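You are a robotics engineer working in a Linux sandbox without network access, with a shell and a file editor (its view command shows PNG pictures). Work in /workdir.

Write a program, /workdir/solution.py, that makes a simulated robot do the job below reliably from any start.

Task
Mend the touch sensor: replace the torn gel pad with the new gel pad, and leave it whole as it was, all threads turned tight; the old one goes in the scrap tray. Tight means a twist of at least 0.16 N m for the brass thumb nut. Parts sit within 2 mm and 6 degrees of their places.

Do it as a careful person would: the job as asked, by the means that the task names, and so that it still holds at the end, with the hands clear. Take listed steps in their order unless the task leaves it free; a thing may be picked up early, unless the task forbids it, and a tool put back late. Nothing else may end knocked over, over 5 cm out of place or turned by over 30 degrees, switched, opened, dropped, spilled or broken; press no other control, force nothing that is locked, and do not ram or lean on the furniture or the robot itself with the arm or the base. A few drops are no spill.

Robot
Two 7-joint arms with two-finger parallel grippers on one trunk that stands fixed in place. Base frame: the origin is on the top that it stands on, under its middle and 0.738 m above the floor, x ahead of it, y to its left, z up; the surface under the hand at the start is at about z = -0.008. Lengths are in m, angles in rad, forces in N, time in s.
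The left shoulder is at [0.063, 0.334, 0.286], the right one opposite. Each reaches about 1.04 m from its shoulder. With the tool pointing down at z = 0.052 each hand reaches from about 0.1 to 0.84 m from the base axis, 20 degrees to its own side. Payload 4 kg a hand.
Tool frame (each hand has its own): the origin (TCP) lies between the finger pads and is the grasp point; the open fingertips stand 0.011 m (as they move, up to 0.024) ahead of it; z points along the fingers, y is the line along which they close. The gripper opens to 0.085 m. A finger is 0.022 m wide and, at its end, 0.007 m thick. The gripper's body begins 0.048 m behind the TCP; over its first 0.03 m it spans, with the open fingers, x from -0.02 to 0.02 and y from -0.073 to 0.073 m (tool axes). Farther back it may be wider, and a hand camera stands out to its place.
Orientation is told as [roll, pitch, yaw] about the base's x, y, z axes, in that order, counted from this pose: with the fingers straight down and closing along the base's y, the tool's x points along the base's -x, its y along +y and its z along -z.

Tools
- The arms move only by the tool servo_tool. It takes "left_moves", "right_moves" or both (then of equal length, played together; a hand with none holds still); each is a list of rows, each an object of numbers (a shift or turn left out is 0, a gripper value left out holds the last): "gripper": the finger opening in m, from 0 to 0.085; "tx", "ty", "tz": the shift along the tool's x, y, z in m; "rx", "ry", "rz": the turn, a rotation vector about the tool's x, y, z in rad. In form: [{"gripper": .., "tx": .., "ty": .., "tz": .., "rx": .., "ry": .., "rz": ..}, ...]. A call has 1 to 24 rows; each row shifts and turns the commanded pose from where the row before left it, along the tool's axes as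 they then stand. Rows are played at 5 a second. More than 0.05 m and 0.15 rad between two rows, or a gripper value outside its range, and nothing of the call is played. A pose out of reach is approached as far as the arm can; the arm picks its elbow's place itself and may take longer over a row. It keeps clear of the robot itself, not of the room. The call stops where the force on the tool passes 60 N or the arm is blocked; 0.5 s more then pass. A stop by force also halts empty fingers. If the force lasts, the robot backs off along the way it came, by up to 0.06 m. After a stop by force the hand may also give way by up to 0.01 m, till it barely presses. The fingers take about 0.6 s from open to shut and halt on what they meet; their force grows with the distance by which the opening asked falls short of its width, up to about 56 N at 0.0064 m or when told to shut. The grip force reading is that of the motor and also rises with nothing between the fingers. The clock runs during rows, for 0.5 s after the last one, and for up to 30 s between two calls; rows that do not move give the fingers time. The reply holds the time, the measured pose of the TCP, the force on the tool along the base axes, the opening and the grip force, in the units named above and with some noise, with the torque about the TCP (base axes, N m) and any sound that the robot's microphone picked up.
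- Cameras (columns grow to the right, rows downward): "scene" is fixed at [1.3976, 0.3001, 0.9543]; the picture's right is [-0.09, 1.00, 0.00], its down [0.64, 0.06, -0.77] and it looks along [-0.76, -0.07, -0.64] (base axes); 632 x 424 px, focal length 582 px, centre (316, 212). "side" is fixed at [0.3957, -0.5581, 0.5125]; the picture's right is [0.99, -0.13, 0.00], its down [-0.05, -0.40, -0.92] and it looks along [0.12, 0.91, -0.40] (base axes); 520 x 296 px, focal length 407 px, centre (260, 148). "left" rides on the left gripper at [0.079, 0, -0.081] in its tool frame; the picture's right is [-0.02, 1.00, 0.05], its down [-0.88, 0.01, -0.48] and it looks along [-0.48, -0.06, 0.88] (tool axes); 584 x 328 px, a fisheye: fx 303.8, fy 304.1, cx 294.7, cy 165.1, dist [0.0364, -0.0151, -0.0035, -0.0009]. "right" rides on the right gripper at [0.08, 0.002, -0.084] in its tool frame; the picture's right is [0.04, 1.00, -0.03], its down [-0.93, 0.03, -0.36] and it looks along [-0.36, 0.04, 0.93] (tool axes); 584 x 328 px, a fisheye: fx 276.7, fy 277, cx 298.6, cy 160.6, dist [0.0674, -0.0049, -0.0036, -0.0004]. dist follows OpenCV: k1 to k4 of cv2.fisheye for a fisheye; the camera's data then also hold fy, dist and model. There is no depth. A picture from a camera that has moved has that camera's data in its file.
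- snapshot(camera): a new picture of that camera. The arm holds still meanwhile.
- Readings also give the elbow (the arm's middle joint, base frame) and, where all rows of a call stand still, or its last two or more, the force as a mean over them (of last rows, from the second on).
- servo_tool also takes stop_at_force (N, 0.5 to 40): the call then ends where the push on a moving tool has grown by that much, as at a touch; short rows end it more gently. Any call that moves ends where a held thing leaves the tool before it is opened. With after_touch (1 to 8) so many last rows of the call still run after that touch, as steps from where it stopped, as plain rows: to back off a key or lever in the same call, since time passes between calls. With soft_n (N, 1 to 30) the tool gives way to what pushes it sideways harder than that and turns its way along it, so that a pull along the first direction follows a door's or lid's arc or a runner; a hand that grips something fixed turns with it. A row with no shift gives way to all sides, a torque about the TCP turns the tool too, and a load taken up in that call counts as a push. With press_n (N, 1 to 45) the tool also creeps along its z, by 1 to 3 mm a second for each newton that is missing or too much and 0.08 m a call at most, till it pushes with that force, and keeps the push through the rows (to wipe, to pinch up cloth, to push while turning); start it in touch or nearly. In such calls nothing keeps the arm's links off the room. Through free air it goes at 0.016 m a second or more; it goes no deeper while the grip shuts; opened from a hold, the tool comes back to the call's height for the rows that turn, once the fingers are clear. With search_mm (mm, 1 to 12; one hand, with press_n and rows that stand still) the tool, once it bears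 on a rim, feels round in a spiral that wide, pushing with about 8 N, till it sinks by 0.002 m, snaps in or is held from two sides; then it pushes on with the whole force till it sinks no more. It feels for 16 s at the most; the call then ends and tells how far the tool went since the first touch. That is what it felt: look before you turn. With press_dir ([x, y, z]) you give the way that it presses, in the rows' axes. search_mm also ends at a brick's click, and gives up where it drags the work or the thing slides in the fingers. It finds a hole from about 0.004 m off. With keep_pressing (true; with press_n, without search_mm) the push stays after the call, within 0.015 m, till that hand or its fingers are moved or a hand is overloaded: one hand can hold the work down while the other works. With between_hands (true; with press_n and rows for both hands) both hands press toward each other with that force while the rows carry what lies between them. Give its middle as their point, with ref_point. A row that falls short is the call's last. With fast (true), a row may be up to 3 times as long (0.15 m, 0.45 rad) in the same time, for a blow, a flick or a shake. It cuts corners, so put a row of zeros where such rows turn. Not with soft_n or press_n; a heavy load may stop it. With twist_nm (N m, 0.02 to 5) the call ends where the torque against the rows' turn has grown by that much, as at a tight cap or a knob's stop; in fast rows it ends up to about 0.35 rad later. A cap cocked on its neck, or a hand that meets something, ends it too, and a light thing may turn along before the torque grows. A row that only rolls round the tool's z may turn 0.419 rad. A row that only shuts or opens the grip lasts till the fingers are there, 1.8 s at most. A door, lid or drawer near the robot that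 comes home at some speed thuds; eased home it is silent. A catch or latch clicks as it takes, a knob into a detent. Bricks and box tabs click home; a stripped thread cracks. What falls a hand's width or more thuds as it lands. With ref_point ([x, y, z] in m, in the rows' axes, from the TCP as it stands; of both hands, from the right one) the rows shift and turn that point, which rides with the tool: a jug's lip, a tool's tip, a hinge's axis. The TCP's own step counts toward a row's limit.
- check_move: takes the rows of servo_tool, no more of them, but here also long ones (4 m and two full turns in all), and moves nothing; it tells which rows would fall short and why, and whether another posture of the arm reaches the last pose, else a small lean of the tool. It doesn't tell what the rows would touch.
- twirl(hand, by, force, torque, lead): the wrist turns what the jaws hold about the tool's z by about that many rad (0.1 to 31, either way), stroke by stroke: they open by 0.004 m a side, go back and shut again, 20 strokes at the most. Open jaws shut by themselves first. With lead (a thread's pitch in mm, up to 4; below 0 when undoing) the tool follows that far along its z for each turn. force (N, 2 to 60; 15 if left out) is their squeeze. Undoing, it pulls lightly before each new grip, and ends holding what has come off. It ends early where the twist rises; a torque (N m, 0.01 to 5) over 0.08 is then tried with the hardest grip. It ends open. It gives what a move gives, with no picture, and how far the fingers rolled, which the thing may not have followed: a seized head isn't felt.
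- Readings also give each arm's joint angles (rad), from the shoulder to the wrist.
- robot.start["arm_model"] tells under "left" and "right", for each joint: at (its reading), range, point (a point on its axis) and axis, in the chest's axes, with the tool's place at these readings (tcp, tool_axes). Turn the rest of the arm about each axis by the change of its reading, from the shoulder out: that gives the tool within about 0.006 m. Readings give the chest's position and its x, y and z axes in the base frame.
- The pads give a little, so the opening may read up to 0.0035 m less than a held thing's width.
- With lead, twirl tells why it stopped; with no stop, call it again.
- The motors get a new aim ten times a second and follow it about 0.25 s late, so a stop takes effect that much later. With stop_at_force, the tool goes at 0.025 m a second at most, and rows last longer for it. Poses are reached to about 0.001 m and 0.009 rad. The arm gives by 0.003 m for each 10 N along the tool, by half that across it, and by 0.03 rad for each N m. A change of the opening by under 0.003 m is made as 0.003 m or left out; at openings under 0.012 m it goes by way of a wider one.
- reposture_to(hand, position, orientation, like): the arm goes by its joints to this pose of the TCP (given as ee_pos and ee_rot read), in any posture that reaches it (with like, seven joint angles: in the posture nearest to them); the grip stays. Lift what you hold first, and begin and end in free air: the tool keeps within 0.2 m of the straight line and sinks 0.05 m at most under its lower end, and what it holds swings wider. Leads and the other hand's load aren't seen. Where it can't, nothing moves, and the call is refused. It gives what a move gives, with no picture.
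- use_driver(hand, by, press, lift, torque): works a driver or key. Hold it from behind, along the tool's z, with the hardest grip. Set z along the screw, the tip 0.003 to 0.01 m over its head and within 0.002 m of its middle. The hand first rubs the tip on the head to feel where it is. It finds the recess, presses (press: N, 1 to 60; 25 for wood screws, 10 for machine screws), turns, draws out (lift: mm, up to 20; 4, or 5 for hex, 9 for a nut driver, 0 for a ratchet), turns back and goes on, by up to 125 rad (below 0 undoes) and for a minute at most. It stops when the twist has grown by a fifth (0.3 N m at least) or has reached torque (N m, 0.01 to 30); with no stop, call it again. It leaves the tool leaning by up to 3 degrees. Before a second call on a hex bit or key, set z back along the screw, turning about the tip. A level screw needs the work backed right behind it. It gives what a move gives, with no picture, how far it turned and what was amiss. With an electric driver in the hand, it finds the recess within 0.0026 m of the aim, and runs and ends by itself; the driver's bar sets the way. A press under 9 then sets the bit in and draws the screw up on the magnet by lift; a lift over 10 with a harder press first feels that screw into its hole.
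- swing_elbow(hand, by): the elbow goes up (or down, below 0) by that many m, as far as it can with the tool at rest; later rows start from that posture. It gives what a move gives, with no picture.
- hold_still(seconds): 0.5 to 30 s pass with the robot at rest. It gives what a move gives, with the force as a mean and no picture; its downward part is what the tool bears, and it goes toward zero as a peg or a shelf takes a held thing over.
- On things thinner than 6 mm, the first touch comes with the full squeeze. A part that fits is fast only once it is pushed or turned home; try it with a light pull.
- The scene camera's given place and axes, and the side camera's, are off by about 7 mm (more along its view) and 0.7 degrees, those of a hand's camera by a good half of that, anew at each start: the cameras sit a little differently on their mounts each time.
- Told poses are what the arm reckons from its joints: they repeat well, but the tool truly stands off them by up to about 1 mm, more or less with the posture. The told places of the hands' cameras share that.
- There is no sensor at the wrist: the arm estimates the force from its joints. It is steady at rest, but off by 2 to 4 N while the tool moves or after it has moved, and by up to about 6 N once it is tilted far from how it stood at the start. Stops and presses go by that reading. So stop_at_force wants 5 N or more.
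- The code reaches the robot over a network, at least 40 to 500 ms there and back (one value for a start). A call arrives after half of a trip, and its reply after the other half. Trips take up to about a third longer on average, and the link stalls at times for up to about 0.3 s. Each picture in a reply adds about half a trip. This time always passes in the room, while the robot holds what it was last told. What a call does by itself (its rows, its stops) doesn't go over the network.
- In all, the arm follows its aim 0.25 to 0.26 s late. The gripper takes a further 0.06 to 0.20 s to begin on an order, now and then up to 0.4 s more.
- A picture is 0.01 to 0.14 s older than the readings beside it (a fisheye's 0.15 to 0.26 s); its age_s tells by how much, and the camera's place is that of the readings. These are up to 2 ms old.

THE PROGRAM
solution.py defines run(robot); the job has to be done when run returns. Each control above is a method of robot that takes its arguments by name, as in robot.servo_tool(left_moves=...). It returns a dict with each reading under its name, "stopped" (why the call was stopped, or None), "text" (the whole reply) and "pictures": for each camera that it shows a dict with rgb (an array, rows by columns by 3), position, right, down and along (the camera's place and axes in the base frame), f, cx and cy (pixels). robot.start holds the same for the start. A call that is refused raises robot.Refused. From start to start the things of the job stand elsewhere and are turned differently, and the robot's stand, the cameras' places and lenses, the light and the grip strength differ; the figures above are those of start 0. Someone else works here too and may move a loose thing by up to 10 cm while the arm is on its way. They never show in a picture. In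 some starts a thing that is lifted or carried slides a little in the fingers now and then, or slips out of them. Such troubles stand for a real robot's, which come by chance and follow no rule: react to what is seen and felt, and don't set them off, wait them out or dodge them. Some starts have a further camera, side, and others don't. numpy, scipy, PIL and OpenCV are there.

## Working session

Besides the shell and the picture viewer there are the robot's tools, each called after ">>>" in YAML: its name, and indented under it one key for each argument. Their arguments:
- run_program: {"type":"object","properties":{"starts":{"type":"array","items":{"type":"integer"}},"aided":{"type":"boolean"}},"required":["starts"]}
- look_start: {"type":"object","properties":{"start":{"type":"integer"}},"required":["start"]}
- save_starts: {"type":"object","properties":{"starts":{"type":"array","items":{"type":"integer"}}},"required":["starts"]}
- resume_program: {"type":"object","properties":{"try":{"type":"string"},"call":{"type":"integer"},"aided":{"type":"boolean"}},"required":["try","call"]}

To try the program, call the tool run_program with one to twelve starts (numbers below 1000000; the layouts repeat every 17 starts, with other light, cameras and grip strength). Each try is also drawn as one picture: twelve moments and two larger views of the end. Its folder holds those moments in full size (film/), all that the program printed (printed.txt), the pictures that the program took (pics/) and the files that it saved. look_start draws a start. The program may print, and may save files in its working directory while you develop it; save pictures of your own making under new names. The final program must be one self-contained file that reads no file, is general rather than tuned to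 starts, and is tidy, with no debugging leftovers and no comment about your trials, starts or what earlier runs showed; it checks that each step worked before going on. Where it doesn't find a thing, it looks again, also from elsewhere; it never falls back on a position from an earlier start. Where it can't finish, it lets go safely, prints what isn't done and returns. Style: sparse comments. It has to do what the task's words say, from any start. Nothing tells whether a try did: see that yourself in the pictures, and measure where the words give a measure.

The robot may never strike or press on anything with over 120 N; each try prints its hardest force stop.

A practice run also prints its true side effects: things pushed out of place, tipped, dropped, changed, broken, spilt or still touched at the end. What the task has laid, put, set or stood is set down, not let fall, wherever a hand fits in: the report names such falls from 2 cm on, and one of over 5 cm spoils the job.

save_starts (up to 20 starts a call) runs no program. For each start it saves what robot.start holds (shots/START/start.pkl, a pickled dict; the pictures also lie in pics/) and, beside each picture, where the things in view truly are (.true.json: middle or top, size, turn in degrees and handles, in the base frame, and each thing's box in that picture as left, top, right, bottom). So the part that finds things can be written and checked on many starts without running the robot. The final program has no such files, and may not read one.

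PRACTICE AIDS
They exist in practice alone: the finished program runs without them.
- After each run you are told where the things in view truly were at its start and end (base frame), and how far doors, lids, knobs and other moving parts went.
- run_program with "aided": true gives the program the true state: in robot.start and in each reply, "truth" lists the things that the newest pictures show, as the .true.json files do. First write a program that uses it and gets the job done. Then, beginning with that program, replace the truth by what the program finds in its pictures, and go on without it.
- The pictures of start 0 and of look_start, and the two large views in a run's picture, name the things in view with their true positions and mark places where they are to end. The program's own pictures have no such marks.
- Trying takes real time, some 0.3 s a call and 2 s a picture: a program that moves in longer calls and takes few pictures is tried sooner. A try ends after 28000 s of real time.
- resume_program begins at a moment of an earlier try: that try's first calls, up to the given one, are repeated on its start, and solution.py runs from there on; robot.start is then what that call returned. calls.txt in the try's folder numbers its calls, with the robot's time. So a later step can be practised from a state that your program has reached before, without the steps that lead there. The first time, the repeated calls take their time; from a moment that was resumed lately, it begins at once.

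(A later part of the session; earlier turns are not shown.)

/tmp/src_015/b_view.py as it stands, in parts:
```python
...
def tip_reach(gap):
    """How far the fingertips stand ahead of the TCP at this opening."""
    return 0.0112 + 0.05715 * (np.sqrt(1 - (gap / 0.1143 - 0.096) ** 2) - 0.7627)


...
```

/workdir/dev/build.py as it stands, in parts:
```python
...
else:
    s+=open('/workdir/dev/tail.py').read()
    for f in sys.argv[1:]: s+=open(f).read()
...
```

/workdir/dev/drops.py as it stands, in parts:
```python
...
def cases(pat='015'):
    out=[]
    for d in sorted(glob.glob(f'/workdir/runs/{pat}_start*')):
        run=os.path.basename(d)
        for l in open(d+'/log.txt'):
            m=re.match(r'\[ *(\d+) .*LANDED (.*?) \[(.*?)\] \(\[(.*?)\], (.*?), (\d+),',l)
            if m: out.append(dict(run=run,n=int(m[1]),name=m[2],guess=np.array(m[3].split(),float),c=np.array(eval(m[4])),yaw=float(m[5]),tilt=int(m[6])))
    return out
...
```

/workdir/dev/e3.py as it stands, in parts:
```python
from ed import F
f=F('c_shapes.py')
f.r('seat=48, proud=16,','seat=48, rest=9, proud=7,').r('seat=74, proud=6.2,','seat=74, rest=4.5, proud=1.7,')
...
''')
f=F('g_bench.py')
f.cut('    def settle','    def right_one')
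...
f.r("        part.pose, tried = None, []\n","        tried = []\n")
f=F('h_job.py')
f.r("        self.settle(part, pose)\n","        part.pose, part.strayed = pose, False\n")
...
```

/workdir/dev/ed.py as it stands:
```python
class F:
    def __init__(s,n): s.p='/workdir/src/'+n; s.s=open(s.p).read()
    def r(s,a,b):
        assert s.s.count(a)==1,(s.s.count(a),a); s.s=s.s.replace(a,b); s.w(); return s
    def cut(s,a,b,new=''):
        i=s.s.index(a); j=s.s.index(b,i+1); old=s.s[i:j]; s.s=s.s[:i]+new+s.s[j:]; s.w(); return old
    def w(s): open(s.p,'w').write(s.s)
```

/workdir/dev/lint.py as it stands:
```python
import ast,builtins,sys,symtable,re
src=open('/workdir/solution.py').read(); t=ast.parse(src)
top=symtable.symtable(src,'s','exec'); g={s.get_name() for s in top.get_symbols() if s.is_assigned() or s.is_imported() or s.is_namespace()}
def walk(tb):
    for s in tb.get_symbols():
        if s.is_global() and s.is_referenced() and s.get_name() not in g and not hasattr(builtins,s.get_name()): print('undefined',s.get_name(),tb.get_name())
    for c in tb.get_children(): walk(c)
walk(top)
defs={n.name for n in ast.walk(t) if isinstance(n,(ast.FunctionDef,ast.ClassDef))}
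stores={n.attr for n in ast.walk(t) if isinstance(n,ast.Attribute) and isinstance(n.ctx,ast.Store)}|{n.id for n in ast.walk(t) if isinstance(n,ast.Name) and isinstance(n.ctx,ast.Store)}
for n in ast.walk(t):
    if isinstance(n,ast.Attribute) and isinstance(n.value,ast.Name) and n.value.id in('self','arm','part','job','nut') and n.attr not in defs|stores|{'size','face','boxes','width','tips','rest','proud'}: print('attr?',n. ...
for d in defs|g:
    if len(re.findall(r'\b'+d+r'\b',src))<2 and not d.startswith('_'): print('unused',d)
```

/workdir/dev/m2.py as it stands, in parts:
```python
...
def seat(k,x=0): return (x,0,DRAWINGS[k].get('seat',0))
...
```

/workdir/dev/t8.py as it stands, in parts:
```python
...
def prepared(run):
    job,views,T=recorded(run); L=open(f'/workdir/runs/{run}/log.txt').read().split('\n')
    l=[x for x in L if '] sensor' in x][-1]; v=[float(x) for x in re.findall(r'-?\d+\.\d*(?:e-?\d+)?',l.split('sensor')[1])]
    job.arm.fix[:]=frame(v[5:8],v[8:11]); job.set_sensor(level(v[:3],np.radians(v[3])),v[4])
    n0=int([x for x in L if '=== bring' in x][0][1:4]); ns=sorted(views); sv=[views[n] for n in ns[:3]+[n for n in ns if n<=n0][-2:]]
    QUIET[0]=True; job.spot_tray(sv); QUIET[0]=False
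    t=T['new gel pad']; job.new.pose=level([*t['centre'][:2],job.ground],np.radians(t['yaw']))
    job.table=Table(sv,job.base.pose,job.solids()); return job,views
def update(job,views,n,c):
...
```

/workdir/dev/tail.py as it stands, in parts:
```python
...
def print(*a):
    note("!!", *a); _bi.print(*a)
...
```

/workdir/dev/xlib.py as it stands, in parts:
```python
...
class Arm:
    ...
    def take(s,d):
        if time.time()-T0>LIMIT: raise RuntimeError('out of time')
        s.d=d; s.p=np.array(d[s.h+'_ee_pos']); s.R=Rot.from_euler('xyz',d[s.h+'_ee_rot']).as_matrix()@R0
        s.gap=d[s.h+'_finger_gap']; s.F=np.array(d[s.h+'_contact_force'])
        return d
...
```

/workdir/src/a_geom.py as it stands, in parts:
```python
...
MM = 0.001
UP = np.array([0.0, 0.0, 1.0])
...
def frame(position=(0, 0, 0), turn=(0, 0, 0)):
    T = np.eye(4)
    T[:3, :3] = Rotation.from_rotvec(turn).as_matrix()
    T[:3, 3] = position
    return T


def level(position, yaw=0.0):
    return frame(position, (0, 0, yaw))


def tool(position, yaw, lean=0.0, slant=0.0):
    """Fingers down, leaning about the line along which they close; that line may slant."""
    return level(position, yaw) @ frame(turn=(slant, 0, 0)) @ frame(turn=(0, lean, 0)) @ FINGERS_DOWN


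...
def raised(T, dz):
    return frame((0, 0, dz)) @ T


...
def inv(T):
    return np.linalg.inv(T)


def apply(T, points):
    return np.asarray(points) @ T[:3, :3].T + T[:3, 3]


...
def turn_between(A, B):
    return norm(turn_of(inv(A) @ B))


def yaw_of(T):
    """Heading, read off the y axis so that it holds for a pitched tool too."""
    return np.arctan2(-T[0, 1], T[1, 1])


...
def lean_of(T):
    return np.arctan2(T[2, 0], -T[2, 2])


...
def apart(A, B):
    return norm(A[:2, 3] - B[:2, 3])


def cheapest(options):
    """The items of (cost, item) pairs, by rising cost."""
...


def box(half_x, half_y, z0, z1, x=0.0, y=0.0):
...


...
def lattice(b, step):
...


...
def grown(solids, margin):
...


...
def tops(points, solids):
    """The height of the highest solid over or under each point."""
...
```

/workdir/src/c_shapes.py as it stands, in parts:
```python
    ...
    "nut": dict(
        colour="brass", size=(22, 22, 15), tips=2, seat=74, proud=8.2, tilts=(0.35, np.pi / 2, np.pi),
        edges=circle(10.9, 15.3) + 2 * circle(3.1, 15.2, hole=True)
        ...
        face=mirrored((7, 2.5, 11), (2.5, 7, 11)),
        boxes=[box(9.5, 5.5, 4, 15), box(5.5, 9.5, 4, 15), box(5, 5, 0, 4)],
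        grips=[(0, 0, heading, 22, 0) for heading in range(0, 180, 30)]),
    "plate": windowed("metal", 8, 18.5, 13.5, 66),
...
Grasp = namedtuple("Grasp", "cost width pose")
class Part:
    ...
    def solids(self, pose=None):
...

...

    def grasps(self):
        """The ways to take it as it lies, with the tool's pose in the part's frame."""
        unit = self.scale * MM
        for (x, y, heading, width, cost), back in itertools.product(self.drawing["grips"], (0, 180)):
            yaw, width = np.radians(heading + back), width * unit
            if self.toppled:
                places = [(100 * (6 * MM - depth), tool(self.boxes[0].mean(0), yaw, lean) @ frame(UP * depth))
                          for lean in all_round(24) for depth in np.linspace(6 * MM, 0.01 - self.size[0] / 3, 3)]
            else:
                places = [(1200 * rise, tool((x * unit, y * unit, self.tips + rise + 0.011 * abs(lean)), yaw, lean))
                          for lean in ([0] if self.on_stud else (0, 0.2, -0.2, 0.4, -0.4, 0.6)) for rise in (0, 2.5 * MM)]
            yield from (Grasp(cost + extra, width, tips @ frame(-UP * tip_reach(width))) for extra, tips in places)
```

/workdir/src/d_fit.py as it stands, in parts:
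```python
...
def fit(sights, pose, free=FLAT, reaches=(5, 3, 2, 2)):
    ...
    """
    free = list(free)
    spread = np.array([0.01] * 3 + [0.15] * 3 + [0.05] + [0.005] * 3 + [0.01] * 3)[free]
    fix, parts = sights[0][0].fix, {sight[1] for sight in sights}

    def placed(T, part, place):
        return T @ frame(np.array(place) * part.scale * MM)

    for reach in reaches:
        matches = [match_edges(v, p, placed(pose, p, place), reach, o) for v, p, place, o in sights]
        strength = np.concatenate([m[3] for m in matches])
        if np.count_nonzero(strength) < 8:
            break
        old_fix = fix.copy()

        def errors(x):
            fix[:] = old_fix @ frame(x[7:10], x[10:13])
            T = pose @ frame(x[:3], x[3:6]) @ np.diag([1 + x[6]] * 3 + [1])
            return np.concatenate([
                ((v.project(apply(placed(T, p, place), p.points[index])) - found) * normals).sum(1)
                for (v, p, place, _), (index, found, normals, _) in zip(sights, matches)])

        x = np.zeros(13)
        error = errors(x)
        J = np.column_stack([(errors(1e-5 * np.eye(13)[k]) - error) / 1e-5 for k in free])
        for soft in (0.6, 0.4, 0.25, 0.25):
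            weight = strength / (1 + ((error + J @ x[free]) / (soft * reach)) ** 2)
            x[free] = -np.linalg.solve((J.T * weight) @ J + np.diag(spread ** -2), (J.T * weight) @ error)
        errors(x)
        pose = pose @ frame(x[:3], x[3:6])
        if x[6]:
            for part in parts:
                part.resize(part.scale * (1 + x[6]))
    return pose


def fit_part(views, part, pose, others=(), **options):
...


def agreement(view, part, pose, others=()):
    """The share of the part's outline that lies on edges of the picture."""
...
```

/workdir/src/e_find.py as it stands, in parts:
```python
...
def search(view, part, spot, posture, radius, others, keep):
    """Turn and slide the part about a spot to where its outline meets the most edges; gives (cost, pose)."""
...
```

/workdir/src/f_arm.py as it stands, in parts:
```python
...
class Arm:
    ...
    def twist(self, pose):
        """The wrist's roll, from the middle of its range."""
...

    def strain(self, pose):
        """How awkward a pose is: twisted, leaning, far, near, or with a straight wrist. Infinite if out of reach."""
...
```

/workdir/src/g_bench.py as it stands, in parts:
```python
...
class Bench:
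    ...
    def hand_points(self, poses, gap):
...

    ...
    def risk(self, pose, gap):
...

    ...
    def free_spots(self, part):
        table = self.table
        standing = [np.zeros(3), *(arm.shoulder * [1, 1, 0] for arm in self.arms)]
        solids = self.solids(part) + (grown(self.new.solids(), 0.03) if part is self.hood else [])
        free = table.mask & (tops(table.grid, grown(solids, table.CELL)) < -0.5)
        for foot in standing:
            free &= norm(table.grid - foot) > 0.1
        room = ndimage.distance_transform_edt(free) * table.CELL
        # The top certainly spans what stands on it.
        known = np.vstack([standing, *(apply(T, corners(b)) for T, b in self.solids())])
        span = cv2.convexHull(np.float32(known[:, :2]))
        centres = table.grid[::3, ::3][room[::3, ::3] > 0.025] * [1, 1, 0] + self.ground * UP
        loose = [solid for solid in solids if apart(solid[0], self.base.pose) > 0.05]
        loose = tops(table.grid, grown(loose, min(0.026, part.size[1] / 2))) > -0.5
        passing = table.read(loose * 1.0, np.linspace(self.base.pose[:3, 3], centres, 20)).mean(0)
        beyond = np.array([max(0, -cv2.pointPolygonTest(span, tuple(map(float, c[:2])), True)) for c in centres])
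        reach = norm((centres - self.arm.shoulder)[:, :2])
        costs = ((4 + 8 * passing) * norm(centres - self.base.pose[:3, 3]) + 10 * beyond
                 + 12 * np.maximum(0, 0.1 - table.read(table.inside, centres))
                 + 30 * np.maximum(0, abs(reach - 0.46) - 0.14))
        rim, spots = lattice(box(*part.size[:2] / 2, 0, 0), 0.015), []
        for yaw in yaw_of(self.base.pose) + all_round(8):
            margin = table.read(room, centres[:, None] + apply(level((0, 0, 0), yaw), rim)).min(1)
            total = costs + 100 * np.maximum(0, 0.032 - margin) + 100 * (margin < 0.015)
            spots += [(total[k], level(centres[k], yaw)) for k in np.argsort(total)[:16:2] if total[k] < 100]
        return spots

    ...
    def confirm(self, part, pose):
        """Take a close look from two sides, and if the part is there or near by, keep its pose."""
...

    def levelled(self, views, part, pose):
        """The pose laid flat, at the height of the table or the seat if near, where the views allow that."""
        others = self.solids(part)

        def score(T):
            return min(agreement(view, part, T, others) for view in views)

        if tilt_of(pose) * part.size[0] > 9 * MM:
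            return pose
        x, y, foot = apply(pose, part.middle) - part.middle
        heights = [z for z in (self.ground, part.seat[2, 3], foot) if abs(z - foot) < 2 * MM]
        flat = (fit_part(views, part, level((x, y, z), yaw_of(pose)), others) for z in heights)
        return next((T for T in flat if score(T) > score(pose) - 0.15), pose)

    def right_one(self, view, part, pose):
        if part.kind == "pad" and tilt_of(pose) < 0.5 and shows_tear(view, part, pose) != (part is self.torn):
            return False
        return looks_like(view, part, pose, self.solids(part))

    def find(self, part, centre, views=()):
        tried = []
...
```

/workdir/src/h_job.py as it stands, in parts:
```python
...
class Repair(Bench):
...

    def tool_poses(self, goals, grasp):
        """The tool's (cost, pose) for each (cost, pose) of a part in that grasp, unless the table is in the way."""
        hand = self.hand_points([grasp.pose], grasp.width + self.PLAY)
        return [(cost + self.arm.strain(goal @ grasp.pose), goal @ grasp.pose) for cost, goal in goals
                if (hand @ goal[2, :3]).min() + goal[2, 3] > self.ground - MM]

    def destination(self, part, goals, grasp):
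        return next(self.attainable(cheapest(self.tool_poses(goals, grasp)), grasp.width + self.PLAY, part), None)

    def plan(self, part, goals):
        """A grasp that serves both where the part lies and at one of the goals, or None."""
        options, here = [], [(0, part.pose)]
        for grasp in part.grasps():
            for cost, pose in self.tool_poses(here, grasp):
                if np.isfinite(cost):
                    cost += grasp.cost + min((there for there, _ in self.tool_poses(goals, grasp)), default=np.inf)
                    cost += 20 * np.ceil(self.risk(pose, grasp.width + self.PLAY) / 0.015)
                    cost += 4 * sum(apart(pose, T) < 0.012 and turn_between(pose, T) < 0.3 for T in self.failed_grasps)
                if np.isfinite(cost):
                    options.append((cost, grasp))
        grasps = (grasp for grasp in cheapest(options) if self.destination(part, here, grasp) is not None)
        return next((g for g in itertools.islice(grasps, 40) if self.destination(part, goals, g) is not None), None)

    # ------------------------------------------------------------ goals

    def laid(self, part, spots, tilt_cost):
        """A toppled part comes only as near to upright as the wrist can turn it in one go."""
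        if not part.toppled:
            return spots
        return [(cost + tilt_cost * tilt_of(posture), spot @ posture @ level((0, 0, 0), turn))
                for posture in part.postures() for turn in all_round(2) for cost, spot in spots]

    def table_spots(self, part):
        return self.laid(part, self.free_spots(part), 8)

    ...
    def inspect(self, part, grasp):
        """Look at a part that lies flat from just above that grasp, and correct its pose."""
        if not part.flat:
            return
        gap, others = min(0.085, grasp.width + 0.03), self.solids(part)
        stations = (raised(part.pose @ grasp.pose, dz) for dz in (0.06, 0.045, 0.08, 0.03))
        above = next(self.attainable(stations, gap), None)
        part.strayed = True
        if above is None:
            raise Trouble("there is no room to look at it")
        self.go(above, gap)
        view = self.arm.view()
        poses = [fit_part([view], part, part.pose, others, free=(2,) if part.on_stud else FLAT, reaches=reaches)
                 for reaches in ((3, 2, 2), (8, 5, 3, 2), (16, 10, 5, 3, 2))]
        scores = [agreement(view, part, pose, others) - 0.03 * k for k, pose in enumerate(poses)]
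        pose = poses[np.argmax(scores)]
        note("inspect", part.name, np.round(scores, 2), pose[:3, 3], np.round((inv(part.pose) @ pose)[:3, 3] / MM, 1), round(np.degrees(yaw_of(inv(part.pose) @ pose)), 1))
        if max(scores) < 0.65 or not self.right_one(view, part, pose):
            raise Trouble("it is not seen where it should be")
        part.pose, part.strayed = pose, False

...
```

```bash
cd /workdir; cat > /tmp/e.py <<'EOF'
import sys; sys.path.insert(0,'/workdir/dev')
from ed import F
d=F('d_fit.py')
d.r('''    for reach in reaches:
        matches =''','''    def moved(x):
        axes = level(pose[:3, 3], yaw_of(pose))
        return axes @ frame(x[:3], x[3:6]) @ inv(axes) @ pose

    for reach in reaches:
        matches =''')
d.r("T = pose @ frame(x[:3], x[3:6]) @ np.diag","T = moved(x) @ np.diag")
d.r("pose = pose @ frame(x[:3], x[3:6])\n","pose = moved(x)\n")
g=F('g_bench.py')
g.cut('    def levelled(self','    def right_one','''    def levelled(self, views, part, pose):
        """The pose laid on its nearest face, at the height of the table or the seat if near, where the views allow."""
        others = self.solids(part)

        def score(T):
            return min(agreement(view, part, T, others) for view in views)

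        if part.kind == "nut":
            pose = pose @ level((0, 0, 0), np.arctan2(pose[2, 1], pose[2, 0]))
        up = pose[2, :3]
        face, angle = np.sign(up) * (abs(up) == abs(up).max()), np.arccos(min(1, abs(up).max()))
        if angle * part.size[0] > 0.01:
            return pose
        laid = pose @ frame(part.middle, np.cross(face, up) / np.sinc(angle / np.pi)) @ frame(-part.middle)
        foot = apply(laid, part.body)[:, 2].min()
        fits = (fit_part(views, part, raised(laid, z - foot), others)
                for z in (self.ground, part.seat[2, 3], foot) if abs(z - foot) < 2 * MM)
        return next((T for T in fits if score(T) > score(pose) - 0.15), pose)

''')
c=F('c_shapes.py')
c.r('tilts=(0.35, np.pi / 2, np.pi)','tilts=(0.35, np.pi / 2, 1.85, np.pi)')
c.r('boxes=[box(9.5, 5.5, 4, 15),','boxes=[box(10.9, 1, 4, 15), box(9.5, 5.5, 4, 15),')
j=F('h_job.py')
j.r('self.free_spots(part), 8)','self.free_spots(part), 25)')
EOF
python3 /tmp/e.py; cd dev; (OMP_NUM_THREADS=1 python3 t10.py 'nut' True > /tmp/o1.txt 2>&1 &) ; OMP_NUM_THREADS=1 timeout 560 python3 t10.py 'pad' True > /tmp/o2.txt 2>&1; cat /tmp/o1.txt /tmp/o2.txt; python3 drops.py 'pad|nut' "(c['run'][-3:],c['name'][:3]) in (('107','fir'),('109','fir'),('111','fir'),('110','tor'),('116','tor'),('111','new'))" 90
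```

```text
107 first thumb nut 90 err 0.8 sc 0.78 z 11 d 0.07 | tilt 90 NO GRASP
107 second thumb nut 90 err 2.4 sc 0.57 z 12 d 0.24 | tilt 90 w22 lean -0.52 sl 0.00 -> 0.70 0.00 tw 1.7 (1s) => 20
108 second thumb nut 0 err 0.6 sc 0.92 z 7 d 0.10 | tilt 0 w20 lean -0.00 sl -0.00 -> 0.00 0.00 tw -0.0 (1s) => 0
109 first thumb nut 0 err 0.6 sc 0.93 z 17 d 0.08 | tilt 0 NO GRASP
109 second thumb nut 0 err 0.5 sc 0.95 z 85 d 0.03 | tilt 0 w23 lean -0.00 sl 0.00 -> 0.00 0.00 tw -0.4 (1s) => 0
110 first thumb nut 180 err 1.0 sc 0.85 z 8 d 0.16 | tilt 180 w21 lean -0.00 sl 0.00 -> -0.00 -0.00 tw -0.3 (2s) => 180 | tilt 180 w21 lean -0.26 sl 0.00 -> -0.26 0.00 tw 0.0 (2s) => 180 | tilt 180 w21 lean -0.26 sl 0.00 -> -0.26 0.00 tw 0.0 (2s) => 180
110 second thumb nut 180 err 1.5 sc 0.81 z 8 d 0.13 | tilt 180 w21 lean -0.26 sl -0.00 -> -0.26 0.00 tw 0.1 (2s) => 180 | tilt 180 w21 lean -0.26 sl 0.00 -> -0.26 0.00 tw 0.5 (2s) => 180 | tilt 180 w21 lean -0.26 sl 0.00 -> -0.26 0.00 tw 0.5 (2s) => 180
111 first thumb nut 90 err 2.7 sc 0.78 z 11 d 0.20 | tilt 105 NO GRASP
112 first thumb nut 90 err 0.6 sc 0.65 z 12 d 0.19 | tilt 90 w24 lean -0.52 sl -0.00 -> -0.52 -0.00 tw 0.4 (2s) => 90 | tilt 90 w24 lean -0.00 sl -0.00 -> -0.00 -0.00 tw -0.3 (2s) => 90 | tilt 90 w24 lean -0.00 sl -0.00 -> -0.00 -0.00 tw -0.3 (2s) => 90
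112 second thumb nut 0 err 0.7 sc 0.86 z 87 d 0.04 | tilt 0 w24 lean -0.00 sl 0.00 -> 0.00 0.00 tw -0.3 (1s) => 0
115 first thumb nut 0 err 0.5 sc 0.89 z 8 d 0.11 | tilt 0 w24 lean 0.00 sl -0.00 -> 0.00 0.00 tw 0.1 (1s) => 0
115 second thumb nut 180 err 0.5 sc 0.84 z 8 d 0.10 | tilt 180 w24 lean -0.00 sl -0.00 -> -0.00 -0.00 tw 0.1 (2s) => 180 | tilt 180 w24 lean -0.26 sl 0.00 -> 1.03 0.00 tw 2.0 (2s) => 106 | tilt 106 w24 lean -0.28 sl 0.00 -> 0.00 0.00 tw 0.4 (2s) => 90
116 first thumb nut 0 err 0.4 sc 0.90 z 85 d 0.00 | tilt 0 w22 lean 0.00 sl -0.00 -> 0.00 0.00 tw -0.3 (1s) => 0
116 second thumb nut 0 err 0.8 sc 0.92 z 81 d 0.04 | tilt 0 w22 lean 0.00 sl -0.00 -> 0.00 0.00 tw -0.0 (1s) => 0
117 first thumb nut 0 err 0.8 sc 0.88 z 9 d 0.10 | tilt 0 w23 lean 0.60 sl -0.00 -> 0.60 0.00 tw -1.3 (1s) => 0
118 second thumb nut 0 err 1.7 sc 0.87 z 9 d 0.15 | tilt 0 w21 lean -0.00 sl -0.00 -> 0.00 0.00 tw -0.0 (1s) => 0
107 torn gel pad 0 err 0.7 sc 0.73 z 12 d 0.27 | tilt 0 w34 lean -0.00 sl 0.00 -> 0.00 0.00 tw -0.1 (1s) => 0
107 new gel pad 0 err 1.0 sc 0.87 z 12 d 0.11 | tilt 0 w34 lean -0.20 sl -0.00 -> -0.20 0.00 tw -0.1 (1s) => 0
108 torn gel pad 111 err 0.7 sc 0.89 z 15 d 0.23 | tilt 110 w41 lean 0.36 sl -0.01 -> -0.00 -0.00 tw 0.7 (2s) => 90 | tilt 90 w41 lean 0.52 sl -0.00 -> -0.60 -0.00 tw 1.2 (2s) => 26
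108 new gel pad 0 err 1.1 sc 0.90 z 63 d 0.01 | tilt 0 w31 lean 0.00 sl -0.00 -> 0.00 0.00 tw -0.0 (1s) => 0
110 torn gel pad 0 not confirmed
110 new gel pad 0 err 1.2 sc 0.81 z 12 d 0.20 | tilt 0 w33 lean -0.00 sl 0.00 -> 0.00 0.00 tw -0.3 (1s) => 0
111 torn gel pad 0 err 0.8 sc 0.84 z 12 d 0.20 | tilt 0 w32 lean 0.40 sl 0.00 -> 0.40 0.00 tw -2.1 (1s) => 0
111 new gel pad 0 err 3.0 sc 0.91 z 12 d 0.15 | tilt 10 w32 lean 0.08 sl 0.13 -> 0.20 0.00 tw -2.0 (1s) => 0
115 torn gel pad 0 err 2.2 sc 0.73 z 74 d 0.02 | tilt 0 w37 lean 0.00 sl 0.00 -> 0.00 0.00 tw -0.4 (1s) => 0
115 new gel pad 0 err 1.2 sc 0.79 z 13 d 0.14 | tilt 0 w37 lean 0.00 sl 0.00 -> 0.00 0.00 tw -0.4 (1s) => 0
116 torn gel pad 0 err 42.3 sc 0.48 z 65 d 0.04 | tilt 90 w34 lean 0.52 sl -0.00 -> -0.60 -0.00 tw -0.7 (2s) => 26
116 new gel pad 0 err 1.1 sc 0.99 z 13 d 0.21 | tilt 0 w34 lean 0.00 sl 0.00 -> 0.00 0.00 tw -0.0 (1s) => 0
117 torn gel pad 180 err 1.1 sc 0.94 z 14 d 0.14 | tilt 180 w35 lean -0.26 sl -0.00 -> 0.53 0.00 tw 2.0 (3s) => 135 | tilt 135 w35 lean 0.78 sl -0.00 -> -0.00 0.00 tw -0.1 (3s) => 90 | tilt 90 w35 lean -0.00 sl 0.00 -> -0.00 0.00 tw -0.1 (2s) => 90
117 new gel pad 132 err 1.7 sc 0.92 z 20 d 0.11 | tilt 132 w46 lean 0.20 sl -0.00 -> -0.52 -0.00 tw -1.3 (3s) => 90 | tilt 90 w46 lean 0.00 sl 0.00 -> 0.67 0.00 tw 1.8 (2s) => 52 | tilt 52 w46 lean 0.38 sl -0.00 -> -0.52 0.00 tw -1.4 (2s) => 0
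118 torn gel pad 90 err 1.9 sc 0.87 z 23 d 0.16 | tilt 90 w33 lean -0.26 sl 0.00 -> 0.86 0.00 tw 2.1 (2s) => 26
118 new gel pad 180 err 1.4 sc 0.81 z 13 d 0.08 | tilt 180 w42 lean -0.26 sl -0.00 -> 0.94 0.00 tw 1.4 (3s) => 111 | tilt 111 w42 lean -0.37 sl 0.00 -> 0.67 0.00 tw 1.3 (2s) => 52 | tilt 52 w42 lean -0.38 sl 0.00 -> 0.52 0.00 tw 1.2 (2s) => 0
```

View /tmp/a.png

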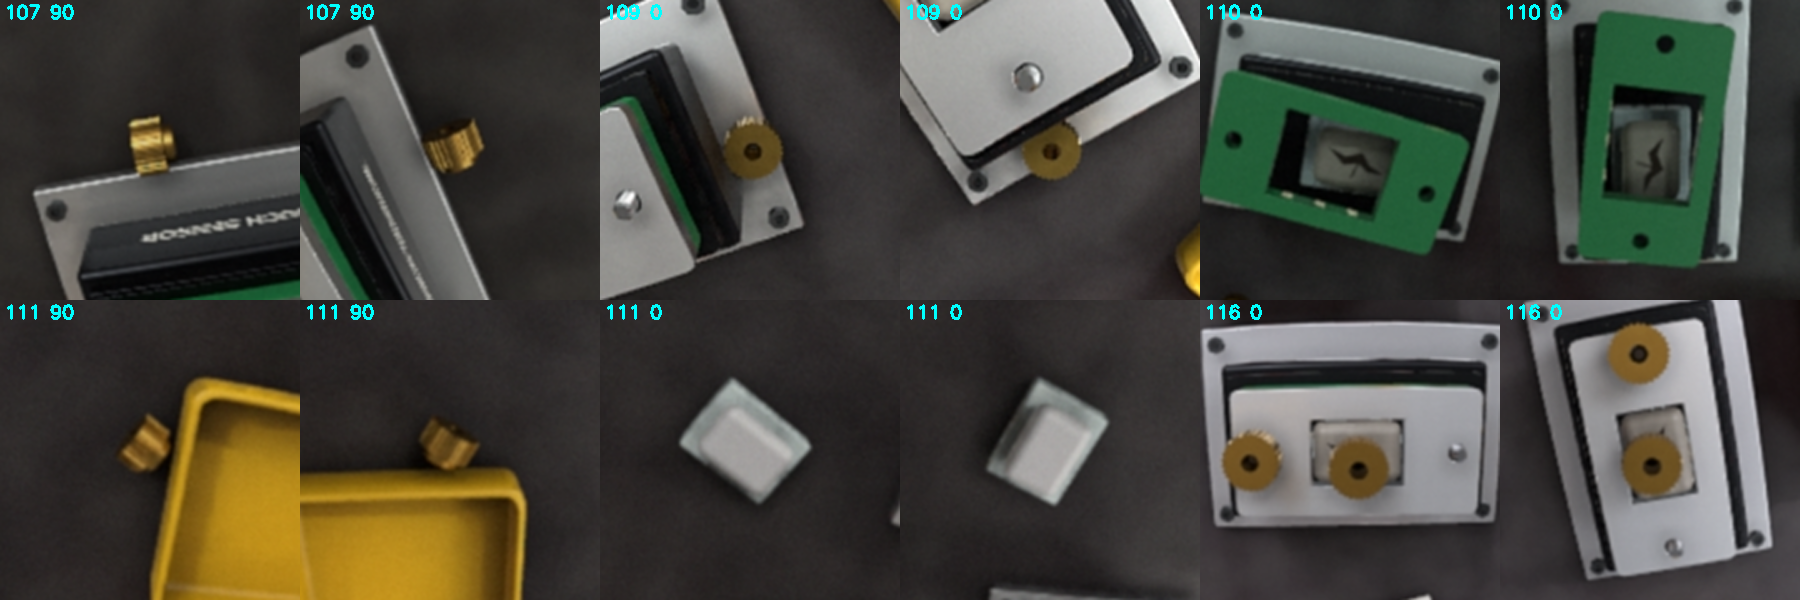

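```bash
cd /workdir; cat > /tmp/e.py <<'EOF'
import sys; sys.path.insert(0,'/workdir/dev')
from ed import F
c=F('c_shapes.py')
c.s=c.s[:c.s.index('    def grasps(self):')]+'''    def grasps(self, to_turn):
        """The ways to take it as it lies, with the tool's pose in its frame; only along its axis if it is to turn."""
        unit, grips = self.scale * MM, [(*grip, 0) for grip in self.drawing["grips"]]
        shifts = (0, 5 * MM, -5 * MM) if self.kind in ("nut", "pad") and not to_turn else [0]
        if self.kind == "nut" and self.toppled:
            grips.append((0, 0, 0, self.drawing["size"][2], 0, np.pi / 2))
        for (x, y, heading, width, cost, slant), back, shift in itertools.product(grips, (0, 180), shifts):
            yaw, width = np.radians(heading + back), width * unit
            if self.toppled:
                places = [(100 * (6 * MM - depth), tool(self.boxes[0].mean(0), yaw, lean, slant) @ frame(UP * depth))
                          for lean in all_round(24) for depth in np.linspace(6 * MM, 0.01 - self.size[0] / 3, 3)]
            else:
                places = [(1200 * rise, tool((x * unit, y * unit, self.tips + rise + 0.011 * abs(lean)), yaw, lean))
                          for lean in ([0] if to_turn else (0, 0.2, -0.2, 0.4, -0.4, 0.6)) for rise in (0, 2.5 * MM)]
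            for extra, tips in places:
                yield Grasp(cost + extra + 800 * abs(shift), width, tips @ frame((shift, 0, -tip_reach(width))))


'''
c.w()
j=F('h_job.py')
j.r('''        for grasp in part.grasps():
''','''        to_seat = any(apart(goal, part.seat) < MM for _, goal in goals)
        for grasp in part.grasps(to_turn=part.on_stud or part.kind == "nut" and to_seat):
''')
j.r('''        """Look at a part that lies flat from just above that grasp, and correct its pose."""
        if not part.flat:
            return
''','''        """Look at a part that lies flat from just above that grasp, and correct its pose."""
        if not part.flat:
            return
''')
g=F('g_bench.py')
g.r('for k in np.argsort(total)[:16:2] if total[k] < 100]','for k in np.argsort(total).take(ranks, mode="clip") if total[k] < 100]')
g.r('''        rim, spots = lattice(box(*part.size[:2] / 2, 0, 0), 0.015), []
''','''        rim, ranks, spots = lattice(box(*part.size[:2] / 2, 0, 0), 0.015), 2 ** np.arange(9) - 1, []
''')
EOF
python3 /tmp/e.py; cd dev; (OMP_NUM_THREADS=1 python3 t10.py 'nut' True > /tmp/o1.txt 2>&1 &) ; OMP_NUM_THREADS=1 timeout 560 python3 t10.py 'pad' "c['tilt']>0" > /tmp/o2.txt 2>&1; OMP_NUM_THREADS=1 timeout 400 python3 t10.py 'plate|ring|hood' "True" > /tmp/o3.txt 2>&1; cat /tmp/o1.txt /tmp/o2.txt /tmp/o3.txt
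```

```text
107 first thumb nut 90 err 0.8 sc 0.78 z 11 d 0.07 | tilt 90 NO GRASP
107 second thumb nut 90 err 2.4 sc 0.57 z 12 d 0.24 | tilt 90 w22 lean -0.52 sl 0.00 -> 0.70 0.00 tw 1.8 (3s) => 20
108 second thumb nut 0 err 0.6 sc 0.92 z 7 d 0.10 | tilt 0 w20 lean -0.00 sl -0.00 -> 0.00 0.00 tw -0.0 (2s) => 0
109 first thumb nut 0 err 0.6 sc 0.93 z 17 d 0.08 | tilt 0 w23 lean 0.20 sl 0.00 -> 0.20 0.00 tw -0.2 (2s) => 0
109 second thumb nut 0 err 0.5 sc 0.95 z 85 d 0.03 | tilt 0 w23 lean -0.00 sl 0.00 -> 0.00 0.00 tw -0.3 (2s) => 0
110 first thumb nut 180 err 1.0 sc 0.85 z 8 d 0.16 | tilt 180 w21 lean -0.00 sl 0.00 -> -0.00 -0.00 tw -0.1 (3s) => 180 | tilt 180 w21 lean -0.26 sl 0.00 -> 1.03 0.00 tw -2.1 (4s) => 106 | tilt 106 w21 lean -0.54 sl 0.00 -> 0.96 0.00 tw -2.1 (3s) => 20
110 second thumb nut 180 err 1.5 sc 0.81 z 8 d 0.13 | tilt 180 w21 lean -0.26 sl -0.00 -> -0.26 0.00 tw 0.5 (4s) => 180 | tilt 180 w21 lean -0.26 sl 0.00 -> 1.03 0.00 tw -2.1 (4s) => 106 | tilt 106 w21 lean -0.54 sl 0.00 -> 0.96 0.00 tw -2.1 (3s) => 20
111 first thumb nut 90 err 2.7 sc 0.78 z 11 d 0.20 | tilt 105 NO GRASP
112 first thumb nut 90 err 0.6 sc 0.65 z 12 d 0.19 | tilt 90 w24 lean -0.52 sl -0.00 -> -0.52 -0.00 tw 0.4 (3s) => 90 | tilt 90 w24 lean -0.00 sl -0.00 -> -0.00 -0.00 tw -0.3 (3s) => 90 | tilt 90 w24 lean -0.00 sl -0.00 -> -0.00 -0.00 tw -0.3 (3s) => 90
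112 second thumb nut 0 err 0.7 sc 0.86 z 87 d 0.04 | tilt 0 w24 lean -0.00 sl 0.00 -> 0.00 0.00 tw -0.3 (2s) => 0
115 first thumb nut 0 err 0.5 sc 0.89 z 8 d 0.11 | tilt 0 w24 lean 0.00 sl -0.00 -> 0.00 0.00 tw 0.1 (2s) => 0
115 second thumb nut 180 err 0.5 sc 0.84 z 8 d 0.10 | tilt 180 w24 lean -0.00 sl -0.00 -> -0.00 -0.00 tw -0.1 (4s) => 180 | tilt 180 w24 lean -0.52 sl 0.00 -> 1.05 0.00 tw 2.0 (4s) => 90 | tilt 90 w24 lean -0.26 sl 0.00 -> 0.96 0.00 tw 2.0 (3s) => 20
116 first thumb nut 0 err 0.4 sc 0.90 z 85 d 0.00 | tilt 0 w22 lean 0.00 sl -0.00 -> 0.00 0.00 tw -0.3 (2s) => 0
116 second thumb nut 0 err 0.8 sc 0.92 z 81 d 0.04 | tilt 0 w22 lean 0.00 sl -0.00 -> 0.00 0.00 tw -0.0 (1s) => 0
117 first thumb nut 0 err 0.8 sc 0.88 z 9 d 0.10 | tilt 0 w23 lean -0.00 sl 0.00 -> 0.00 0.00 tw 0.0 (2s) => 0
118 second thumb nut 0 err 1.7 sc 0.87 z 9 d 0.15 | tilt 0 w21 lean -0.00 sl -0.00 -> 0.00 0.00 tw -0.0 (2s) => 0
108 torn gel pad 111 err 0.7 sc 0.89 z 15 d 0.23 | tilt 110 w41 lean 0.36 sl -0.01 -> -0.67 -0.00 tw 0.2 (2s) => 52 | tilt 52 w41 lean -0.15 sl -0.00 -> -0.60 -0.00 tw 1.2 (3s) => 26
117 torn gel pad 180 err 1.1 sc 0.94 z 14 d 0.14 | tilt 180 w35 lean -0.26 sl -0.00 -> 0.94 0.00 tw 2.0 (6s) => 111 | tilt 111 w35 lean 0.37 sl -0.00 -> -0.67 0.00 tw -0.7 (4s) => 52 | tilt 52 w35 lean -0.67 sl 0.00 -> -0.67 0.00 tw -0.7 (2s) => 52
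117 new gel pad 132 err 1.7 sc 0.92 z 20 d 0.11 | tilt 132 w46 lean -0.46 sl 0.00 -> 0.26 0.00 tw 0.9 (5s) => 90 | tilt 90 w46 lean -0.00 sl 0.00 -> 0.67 0.00 tw 1.8 (3s) => 52 | tilt 52 w46 lean 0.38 sl -0.00 -> -0.52 0.00 tw -0.2 (4s) => 0
118 torn gel pad 90 err 1.9 sc 0.87 z 23 d 0.16 | tilt 90 w33 lean -0.26 sl 0.00 -> 0.86 0.00 tw 2.1 (3s) => 26
118 new gel pad 180 err 1.4 sc 0.81 z 13 d 0.08 | tilt 180 w42 lean -0.26 sl -0.00 -> 0.94 0.00 tw 1.4 (6s) => 111 | tilt 111 w42 lean -0.37 sl 0.00 -> 1.12 0.00 tw 1.4 (4s) => 26
107 clamp plate 180 err 0.7 sc 1.00 z 4 d 0.14 | tilt 0 w52 lean -0.00 sl -0.00 -> 0.00 0.00 tw -0.1 (1s) => 0
107 light ring 14 err 0.4 sc 0.93 z 11 d 0.06 | tilt 15 w28 lean -0.26 sl 0.00 -> 0.00 0.00 tw 0.0 (1s) => 0
107 dust hood 0 err 1.2 sc 0.77 z 35 d 0.27 | tilt 0 w16 lean 0.00 sl -0.00 -> 0.00 0.00 tw -0.4 (1s) => 0
108 clamp plate 11 err 0.9 sc 0.98 z 8 d 0.10 | tilt 11 w48 lean -0.40 sl 0.20 -> -0.40 0.00 tw 0.8 (1s) => 0
108 light ring 167 err 1.5 sc 0.93 z 13 d 0.09 | tilt 13 w26 lean 0.00 sl 0.10 -> -0.20 0.00 tw -0.8 (2s) => 0
108 dust hood 53 not confirmed
109 clamp plate 0 err 1.1 sc 0.99 z 5 d 0.18 | tilt 0 w54 lean -0.00 sl -0.00 -> 0.00 0.00 tw -0.7 (1s) => 0
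109 light ring 0 err 1.2 sc 0.89 z 5 d 0.11 | tilt 0 w54 lean -0.00 sl 0.00 -> 0.00 0.00 tw -0.7 (1s) => 0
110 clamp plate 0 err 1.1 sc 1.00 z 4 d 0.12 | tilt 0 w50 lean -0.00 sl -0.00 -> 0.00 0.00 tw 0.9 (1s) => 0
110 light ring 0 err 1.4 sc 0.94 z 82 d 0.01 | tilt 0 w50 lean -0.00 sl -0.00 -> 0.00 0.00 tw -1.0 (1s) => 0
110 dust hood 144 err 19.8 sc 0.98 z 32 d 0.25 | tilt 36 NO GRASP
111 clamp plate 168 err 0.9 sc 0.98 z 9 d 0.10 | tilt 12 w30 lean 0.00 sl -0.00 -> -0.20 0.00 tw 0.4 (1s) => 0
111 light ring 0 err 0.7 sc 0.88 z 5 d 0.11 | tilt 0 w49 lean 0.20 sl 0.00 -> 0.20 0.00 tw 1.0 (1s) => 0
111 dust hood 165 not confirmed
112 clamp plate 0 err 0.8 sc 0.96 z 5 d 0.10 | tilt 0 w34 lean 0.00 sl 0.00 -> 0.00 0.00 tw 0.6 (1s) => 0
113 clamp plate 11 err 0.6 sc 0.99 z 9 d 0.08 | tilt 11 w50 lean -0.40 sl 0.19 -> -0.40 0.00 tw -0.7 (1s) => 0
115 clamp plate 57 err 1.4 sc 0.93 z 26 d 0.09 | tilt 58 w34 lean 0.60 sl 0.01 -> -0.40 0.00 tw -0.1 (1s) => 0
115 light ring 36 not confirmed
115 dust hood 7 err 0.9 sc 0.94 z 41 d 0.17 | tilt 6 w17 lean -0.01 sl 0.10 -> 0.00 0.00 tw -0.6 (1s) => 0
116 clamp plate 0 err 1.4 sc 0.86 z 69 d 0.00 | tilt 0 w52 lean 0.00 sl 0.00 -> 0.00 0.00 tw 0.5 (1s) => 0
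116 light ring 0 not confirmed
117 light ring 0 err 1.1 sc 0.92 z 6 d 0.15 | tilt 0 w54 lean 0.00 sl 0.00 -> 0.00 0.00 tw 0.7 (1s) => 0
118 clamp plate 0 err 1.9 sc 1.00 z 6 d 0.19 | tilt 0 w50 lean 0.00 sl -0.00 -> 0.00 0.00 tw -0.3 (1s) => 0
118 light ring 174 err 0.7 sc 0.81 z 10 d 0.12 | tilt 0 w50 lean 0.00 sl 0.00 -> 0.00 0.00 tw -0.1 (1s) => 0
118 dust hood 39 err 0.7 sc 0.93 z 65 d 0.06 | tilt 39 NO GRASP
```

```bash
cd /workdir; cat > /tmp/e.py <<'EOF'
import sys; sys.path.insert(0,'/workdir/dev')
from ed import F
c=F('c_shapes.py')
c.r('grips=[(0, 0, heading, 22, 0) for heading in range(0, 180, 30)])','grips=[(0, 0, 0, 22, 0)])')
j=F('h_job.py')
j.cut('    def plan(self, part, goals):','    # ------------------------------------------------------------ goals','''    def plan(self, part, goals):
        """A grasp that serves both where the part lies and at one of the goals, or None."""
        turns = all_round(24)[:12] if part.kind == "nut" else [0]
        alike, options = [(0, part.pose @ level((0, 0, 0), turn)) for turn in turns], []
        to_seat = any(apart(goal, part.seat) < MM for _, goal in goals)
        for grasp in part.grasps(to_turn=part.on_stud or part.kind == "nut" and to_seat):
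            here = self.tool_poses(alike, grasp)
            there = here and self.tool_poses(goals, grasp)
            for cost, pose in here if there else ():
                cost += 20 * np.ceil(self.risk(pose, grasp.width + self.PLAY) / 0.015)
                cost += 4 * sum(apart(pose, T) < 0.012 and turn_between(pose, T) < 0.3 for T in self.failed_grasps)
                options.append((grasp.cost + cost + min(c for c, _ in there), (pose @ inv(grasp.pose), grasp)))
        open_ones = ((pose, grasp) for pose, grasp in cheapest(options)
                     if self.destination(part, [(0, pose)], grasp) is not None)
        for pose, grasp in itertools.islice(open_ones, 40):
            if self.destination(part, goals, grasp) is not None:
                part.pose = pose
                return grasp
        return None

''')
j.cut('    def tool_poses(self','    def destination','''    def tool_poses(self, goals, grasp):
        """The tool's (cost, pose) for each (cost, pose) of a part in that grasp, if in reach and above the table."""
        hand = self.hand_points([grasp.pose], grasp.width + self.PLAY)
        poses = ((cost + self.arm.strain(goal @ grasp.pose), goal @ grasp.pose) for cost, goal in goals
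                 if (hand @ goal[2, :3]).min() + goal[2, 3] > self.ground - MM)
        return [(cost, pose) for cost, pose in poses if np.isfinite(cost)]

''')
EOF
python3 /tmp/e.py; cd dev; cat > t11.py <<'EOF'
from t8 import *
for c in cases():
    if not(re.search(sys.argv[1],c['name']) and eval(sys.argv[2])): continue
    job,views=prepared(c['run']); part=update(job,views,c['n'],c); near=[views[n] for n in sorted(views) if n>c['n']][:2]
    QUIET[0]=True; job.looks=lambda *a:near; job.arm.can_follow=lambda p:True; job.confirm(part,level(c['c']-part.middle))
    print(c['run'],c['name'],part.pose, job.tray and job.tray[0][:3,3],[(p.name,p.pose[:3,3]) for p in job.parts])
    res=[]
    for g in part.grasps(False):
        for cost,T in job.tool_poses([(0,part.pose)],g):
            P=job.hand_points([T],g.width+job.PLAY); d=tops(P,grown(job.solids(part),(3*MM,3*MM,0)))-P[:,2]; k=d.argmax()
            res.append((d[k],round(g.width/MM),round(lean_of(T),2),round(job.arm.twist(T),1),np.round(apply(inv(T),P[k])/MM),P[k]))
    for r in sorted(res,key=lambda r:r[0])[:6]: print(r)
EOF
python3 t11.py 'first|hood' "(c['run'][-3:],c['name'][:3]) in (('107','fir'),('111','fir'),('118','dus'))"
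```

```text
015_start107 first thumb nut [[ 0.     -0.7137  0.7004  0.507 ]
 [-0.      0.7004  0.7137  0.2524]
 [-1.     -0.     -0.      0.0048]
 [ 0.      0.      0.      1.    ]] [ 0.3663  0.053  -0.0022] [('base', array([ 0.4461,  0.285 , -0.0062])), ('dust hood', array([ 0.207 ,  0.045 , -0.0053])), ('first thumb nut', array([0.507 , 0.2524, 0.0048])), ('second thumb nut', array([0.474 , 0.315 , 0.0694])), ('clamp plate', array([0.4461, 0.285 , 0.0603])), ('light ring', array([0.4461, 0.285 , 0.0513])), ('torn gel pad', array([0.4461, 0.285 , 0.0477])), ('new gel pad', array([ 0.549 ,  0.465 , -0.0061]))]
(np.float64(0.009860191460855053), 15, np.float64(-0.26), np.float64(2.4), array([ 55.,   7., -65.]), array([0.4646, 0.3172, 0.0747]))
(np.float64(0.009860191460855067), 15, np.float64(-0.26), np.float64(2.4), array([ 55.,   7., -65.]), array([0.4646, 0.3172, 0.0747]))
(np.float64(0.011498401662241309), 15, np.float64(-0.26), np.float64(2.4), array([ 55.,   7., -65.]), array([0.4649, 0.3169, 0.0731]))
(np.float64(0.011498401662241323), 15, np.float64(-0.26), np.float64(2.4), array([ 55.,   7., -65.]), array([0.4649, 0.3169, 0.0731]))
(np.float64(0.013136611863627579), 15, np.float64(-0.26), np.float64(2.4), array([ 55.,   7., -65.]), array([0.4652, 0.3166, 0.0714]))
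(np.float64(0.013136611863627579), 15, np.float64(-0.26), np.float64(2.4), array([ 55.,   7., -65.]), array([0.4652, 0.3166, 0.0714]))
015_start111 first thumb nut [[-0.2462  0.21    0.9462  0.5776]
 [ 0.0529  0.9777 -0.2032  0.1569]
 [-0.9678  0.     -0.2518  0.0048]
 [ 0.      0.      0.      1.    ]] [ 0.5008  0.1493 -0.0056] [('base', array([ 0.6511,  0.3447, -0.0096])), ('dust hood', array([ 0.471,  0.285, -0.009])), ('first thumb nut', array([0.5776, 0.1569, 0.0048])), ('second thumb nut', array([0.679 , 0.369 , 0.0599])), ('clamp plate', array([0.6511, 0.3447, 0.0526])), ('light ring', array([0.6511, 0.3447, 0.0441])), ('torn gel pad', array([0.6511, 0.3447, 0.0408])), ('new gel pad', array([ 0.776 ,  0.506 , -0.0093]))]
(np.float64(0.015868959916818002), 14, np.float64(-0.0), np.float64(1.7), array([  4., -14.,  24.]), array([0.5735, 0.1619, 0.0035]))
(np.float64(0.015868959916818002), 14, np.float64(-0.0), np.float64(1.7), array([  4., -14.,  24.]), array([0.5745, 0.1668, 0.0035]))
(np.float64(0.015868959916818005), 14, np.float64(-0.0), np.float64(1.7), array([  4., -14.,  24.]), array([0.5724, 0.157 , 0.0035]))
(np.float64(0.015868959916818005), 14, np.float64(-0.0), np.float64(1.7), array([ 12., -14.,  24.]), array([0.5752, 0.1697, 0.0035]))
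(np.float64(0.015868959916818005), 14, np.float64(-0.0), np.float64(1.7), array([  4., -14.,  24.]), array([0.5745, 0.1668, 0.0035]))
(np.float64(0.015868959916818005), 14, np.float64(-0.0), np.float64(1.7), array([ 12., -14.,  24.]), array([0.5741, 0.1648, 0.0035]))
015_start118 dust hood [[ 0.429  -0.6434 -0.634   0.5664]
 [ 0.8316  0.5554 -0.0009  0.2657]
 [ 0.3527 -0.5268  0.7734  0.0353]
 [ 0.      0.      0.      1.    ]] [0.4716 0.0605 0.0004] [('base', array([ 0.6147,  0.2994, -0.0036])), ('dust hood', array([0.5664, 0.2657, 0.0353])), ('first thumb nut', array([ 0.586 ,  0.149 , -0.0022])), ('second thumb nut', array([ 2.    ,  2.    , -0.0072])), ('clamp plate', array([ 0.652 ,  0.485 , -0.0018])), ('light ring', array([0.494 , 0.313 , 0.0017])), ('torn gel pad', array([0.491 , 0.39  , 0.0075])), ('new gel pad', array([ 0.645 ,  0.228 , -0.0025]))]
```

```bash
cd /workdir; cat > /tmp/e.py <<'EOF'
import sys; sys.path.insert(0,'/workdir/dev')
from ed import F
c=F('c_shapes.py')
c.r('''            grips.append((0, 0, 0, self.drawing["size"][2], 0, np.pi / 2))''','''            grips += [(0, 0, 0, self.drawing["size"][2], 0, side * np.pi / 2) for side in (-1, 1)]''')
c.r('grips=[(0, 0, 0, 16, 0)])','grips=[(0, 0, 0, 16, 0), (0, 0, 90, 50, 10)])')
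EOF
python3 /tmp/e.py; cd dev; (OMP_NUM_THREADS=1 python3 t10.py 'nut' "c['tilt']>0" > /tmp/o1.txt 2>&1 &) ; OMP_NUM_THREADS=1 timeout 560 python3 t8.py 'ring|hood' "c['tilt']>20" /tmp/a.png > /tmp/o2.txt 2>&1; sleep 20; cat /tmp/o1.txt /tmp/o2.txt; cd ..; python3 dev/build.py && python3 dev/lint.py
```

```text
107 first thumb nut 90 err 0.8 sc 0.78 z 11 d 0.07 | tilt 90 w15 lean -0.00 sl 0.00 -> -0.00 -0.00 tw -0.1 (5s) => 90 | tilt 90 w22 lean -0.52 sl 0.00 -> 1.05 0.00 tw 1.8 (4s) => 0
107 second thumb nut 90 err 2.4 sc 0.57 z 12 d 0.24 | tilt 90 w22 lean -0.52 sl 0.00 -> 0.70 0.00 tw 1.8 (5s) => 20
110 first thumb nut 180 err 1.0 sc 0.85 z 8 d 0.16 | tilt 180 w21 lean -0.26 sl 0.00 -> 1.03 0.00 tw 2.0 (2s) => 106 | tilt 106 w21 lean -0.28 sl 0.00 -> 0.00 0.00 tw 0.1 (4s) => 90 | tilt 90 w21 lean -0.26 sl 0.00 -> 0.96 0.00 tw -2.1 (5s) => 20
110 second thumb nut 180 err 1.5 sc 0.81 z 8 d 0.13 | tilt 180 w21 lean -0.26 sl -0.00 -> -0.26 0.00 tw 0.5 (2s) => 180 | tilt 180 w21 lean -0.26 sl 0.00 -> 1.03 0.00 tw -2.1 (2s) => 106 | tilt 106 w21 lean -0.54 sl 0.00 -> 0.96 0.00 tw -2.1 (4s) => 20
111 first thumb nut 90 err 2.7 sc 0.78 z 11 d 0.20 | tilt 105 NO GRASP
112 first thumb nut 90 err 0.6 sc 0.65 z 12 d 0.19 | tilt 90 w16 lean -0.52 sl -0.00 -> -0.00 -0.00 tw -0.3 (4s) => 90 | tilt 90 w24 lean -0.26 sl 0.00 -> 0.96 0.00 tw -2.1 (5s) => 20
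108 light ring 167 ranks [0] confirm True [ 0.3 -0.7  1.3] 13 [0.93, 0.93] 2+5s
108 dust hood 53 ranks [1] confirm True [-0.1 -0.2  0.7] 53 [0.99, 1.0] 2+5s
110 dust hood 144 ranks [0] confirm True [-11.2  -4.   15.8] 36 [0.98, 0.99] 3+2s
111 dust hood 165 ranks [0] confirm False [ 76.3 -53.2  52.1] 0 [0.06, 0.17] 3+2s
115 light ring 36 ranks [0] confirm True [ 1.  -0.1  1.2] 37 [0.93, 0.94] 3+2s
118 light ring 174 ranks [0] confirm True [-0.4 -0.1 -0.5] 0 [0.81, 0.93] 2+2s
118 dust hood 39 ranks [0] confirm True [-0.4 -0.5 -0.4] 39 [1.0, 0.93] 3+5s
1597 lines
```

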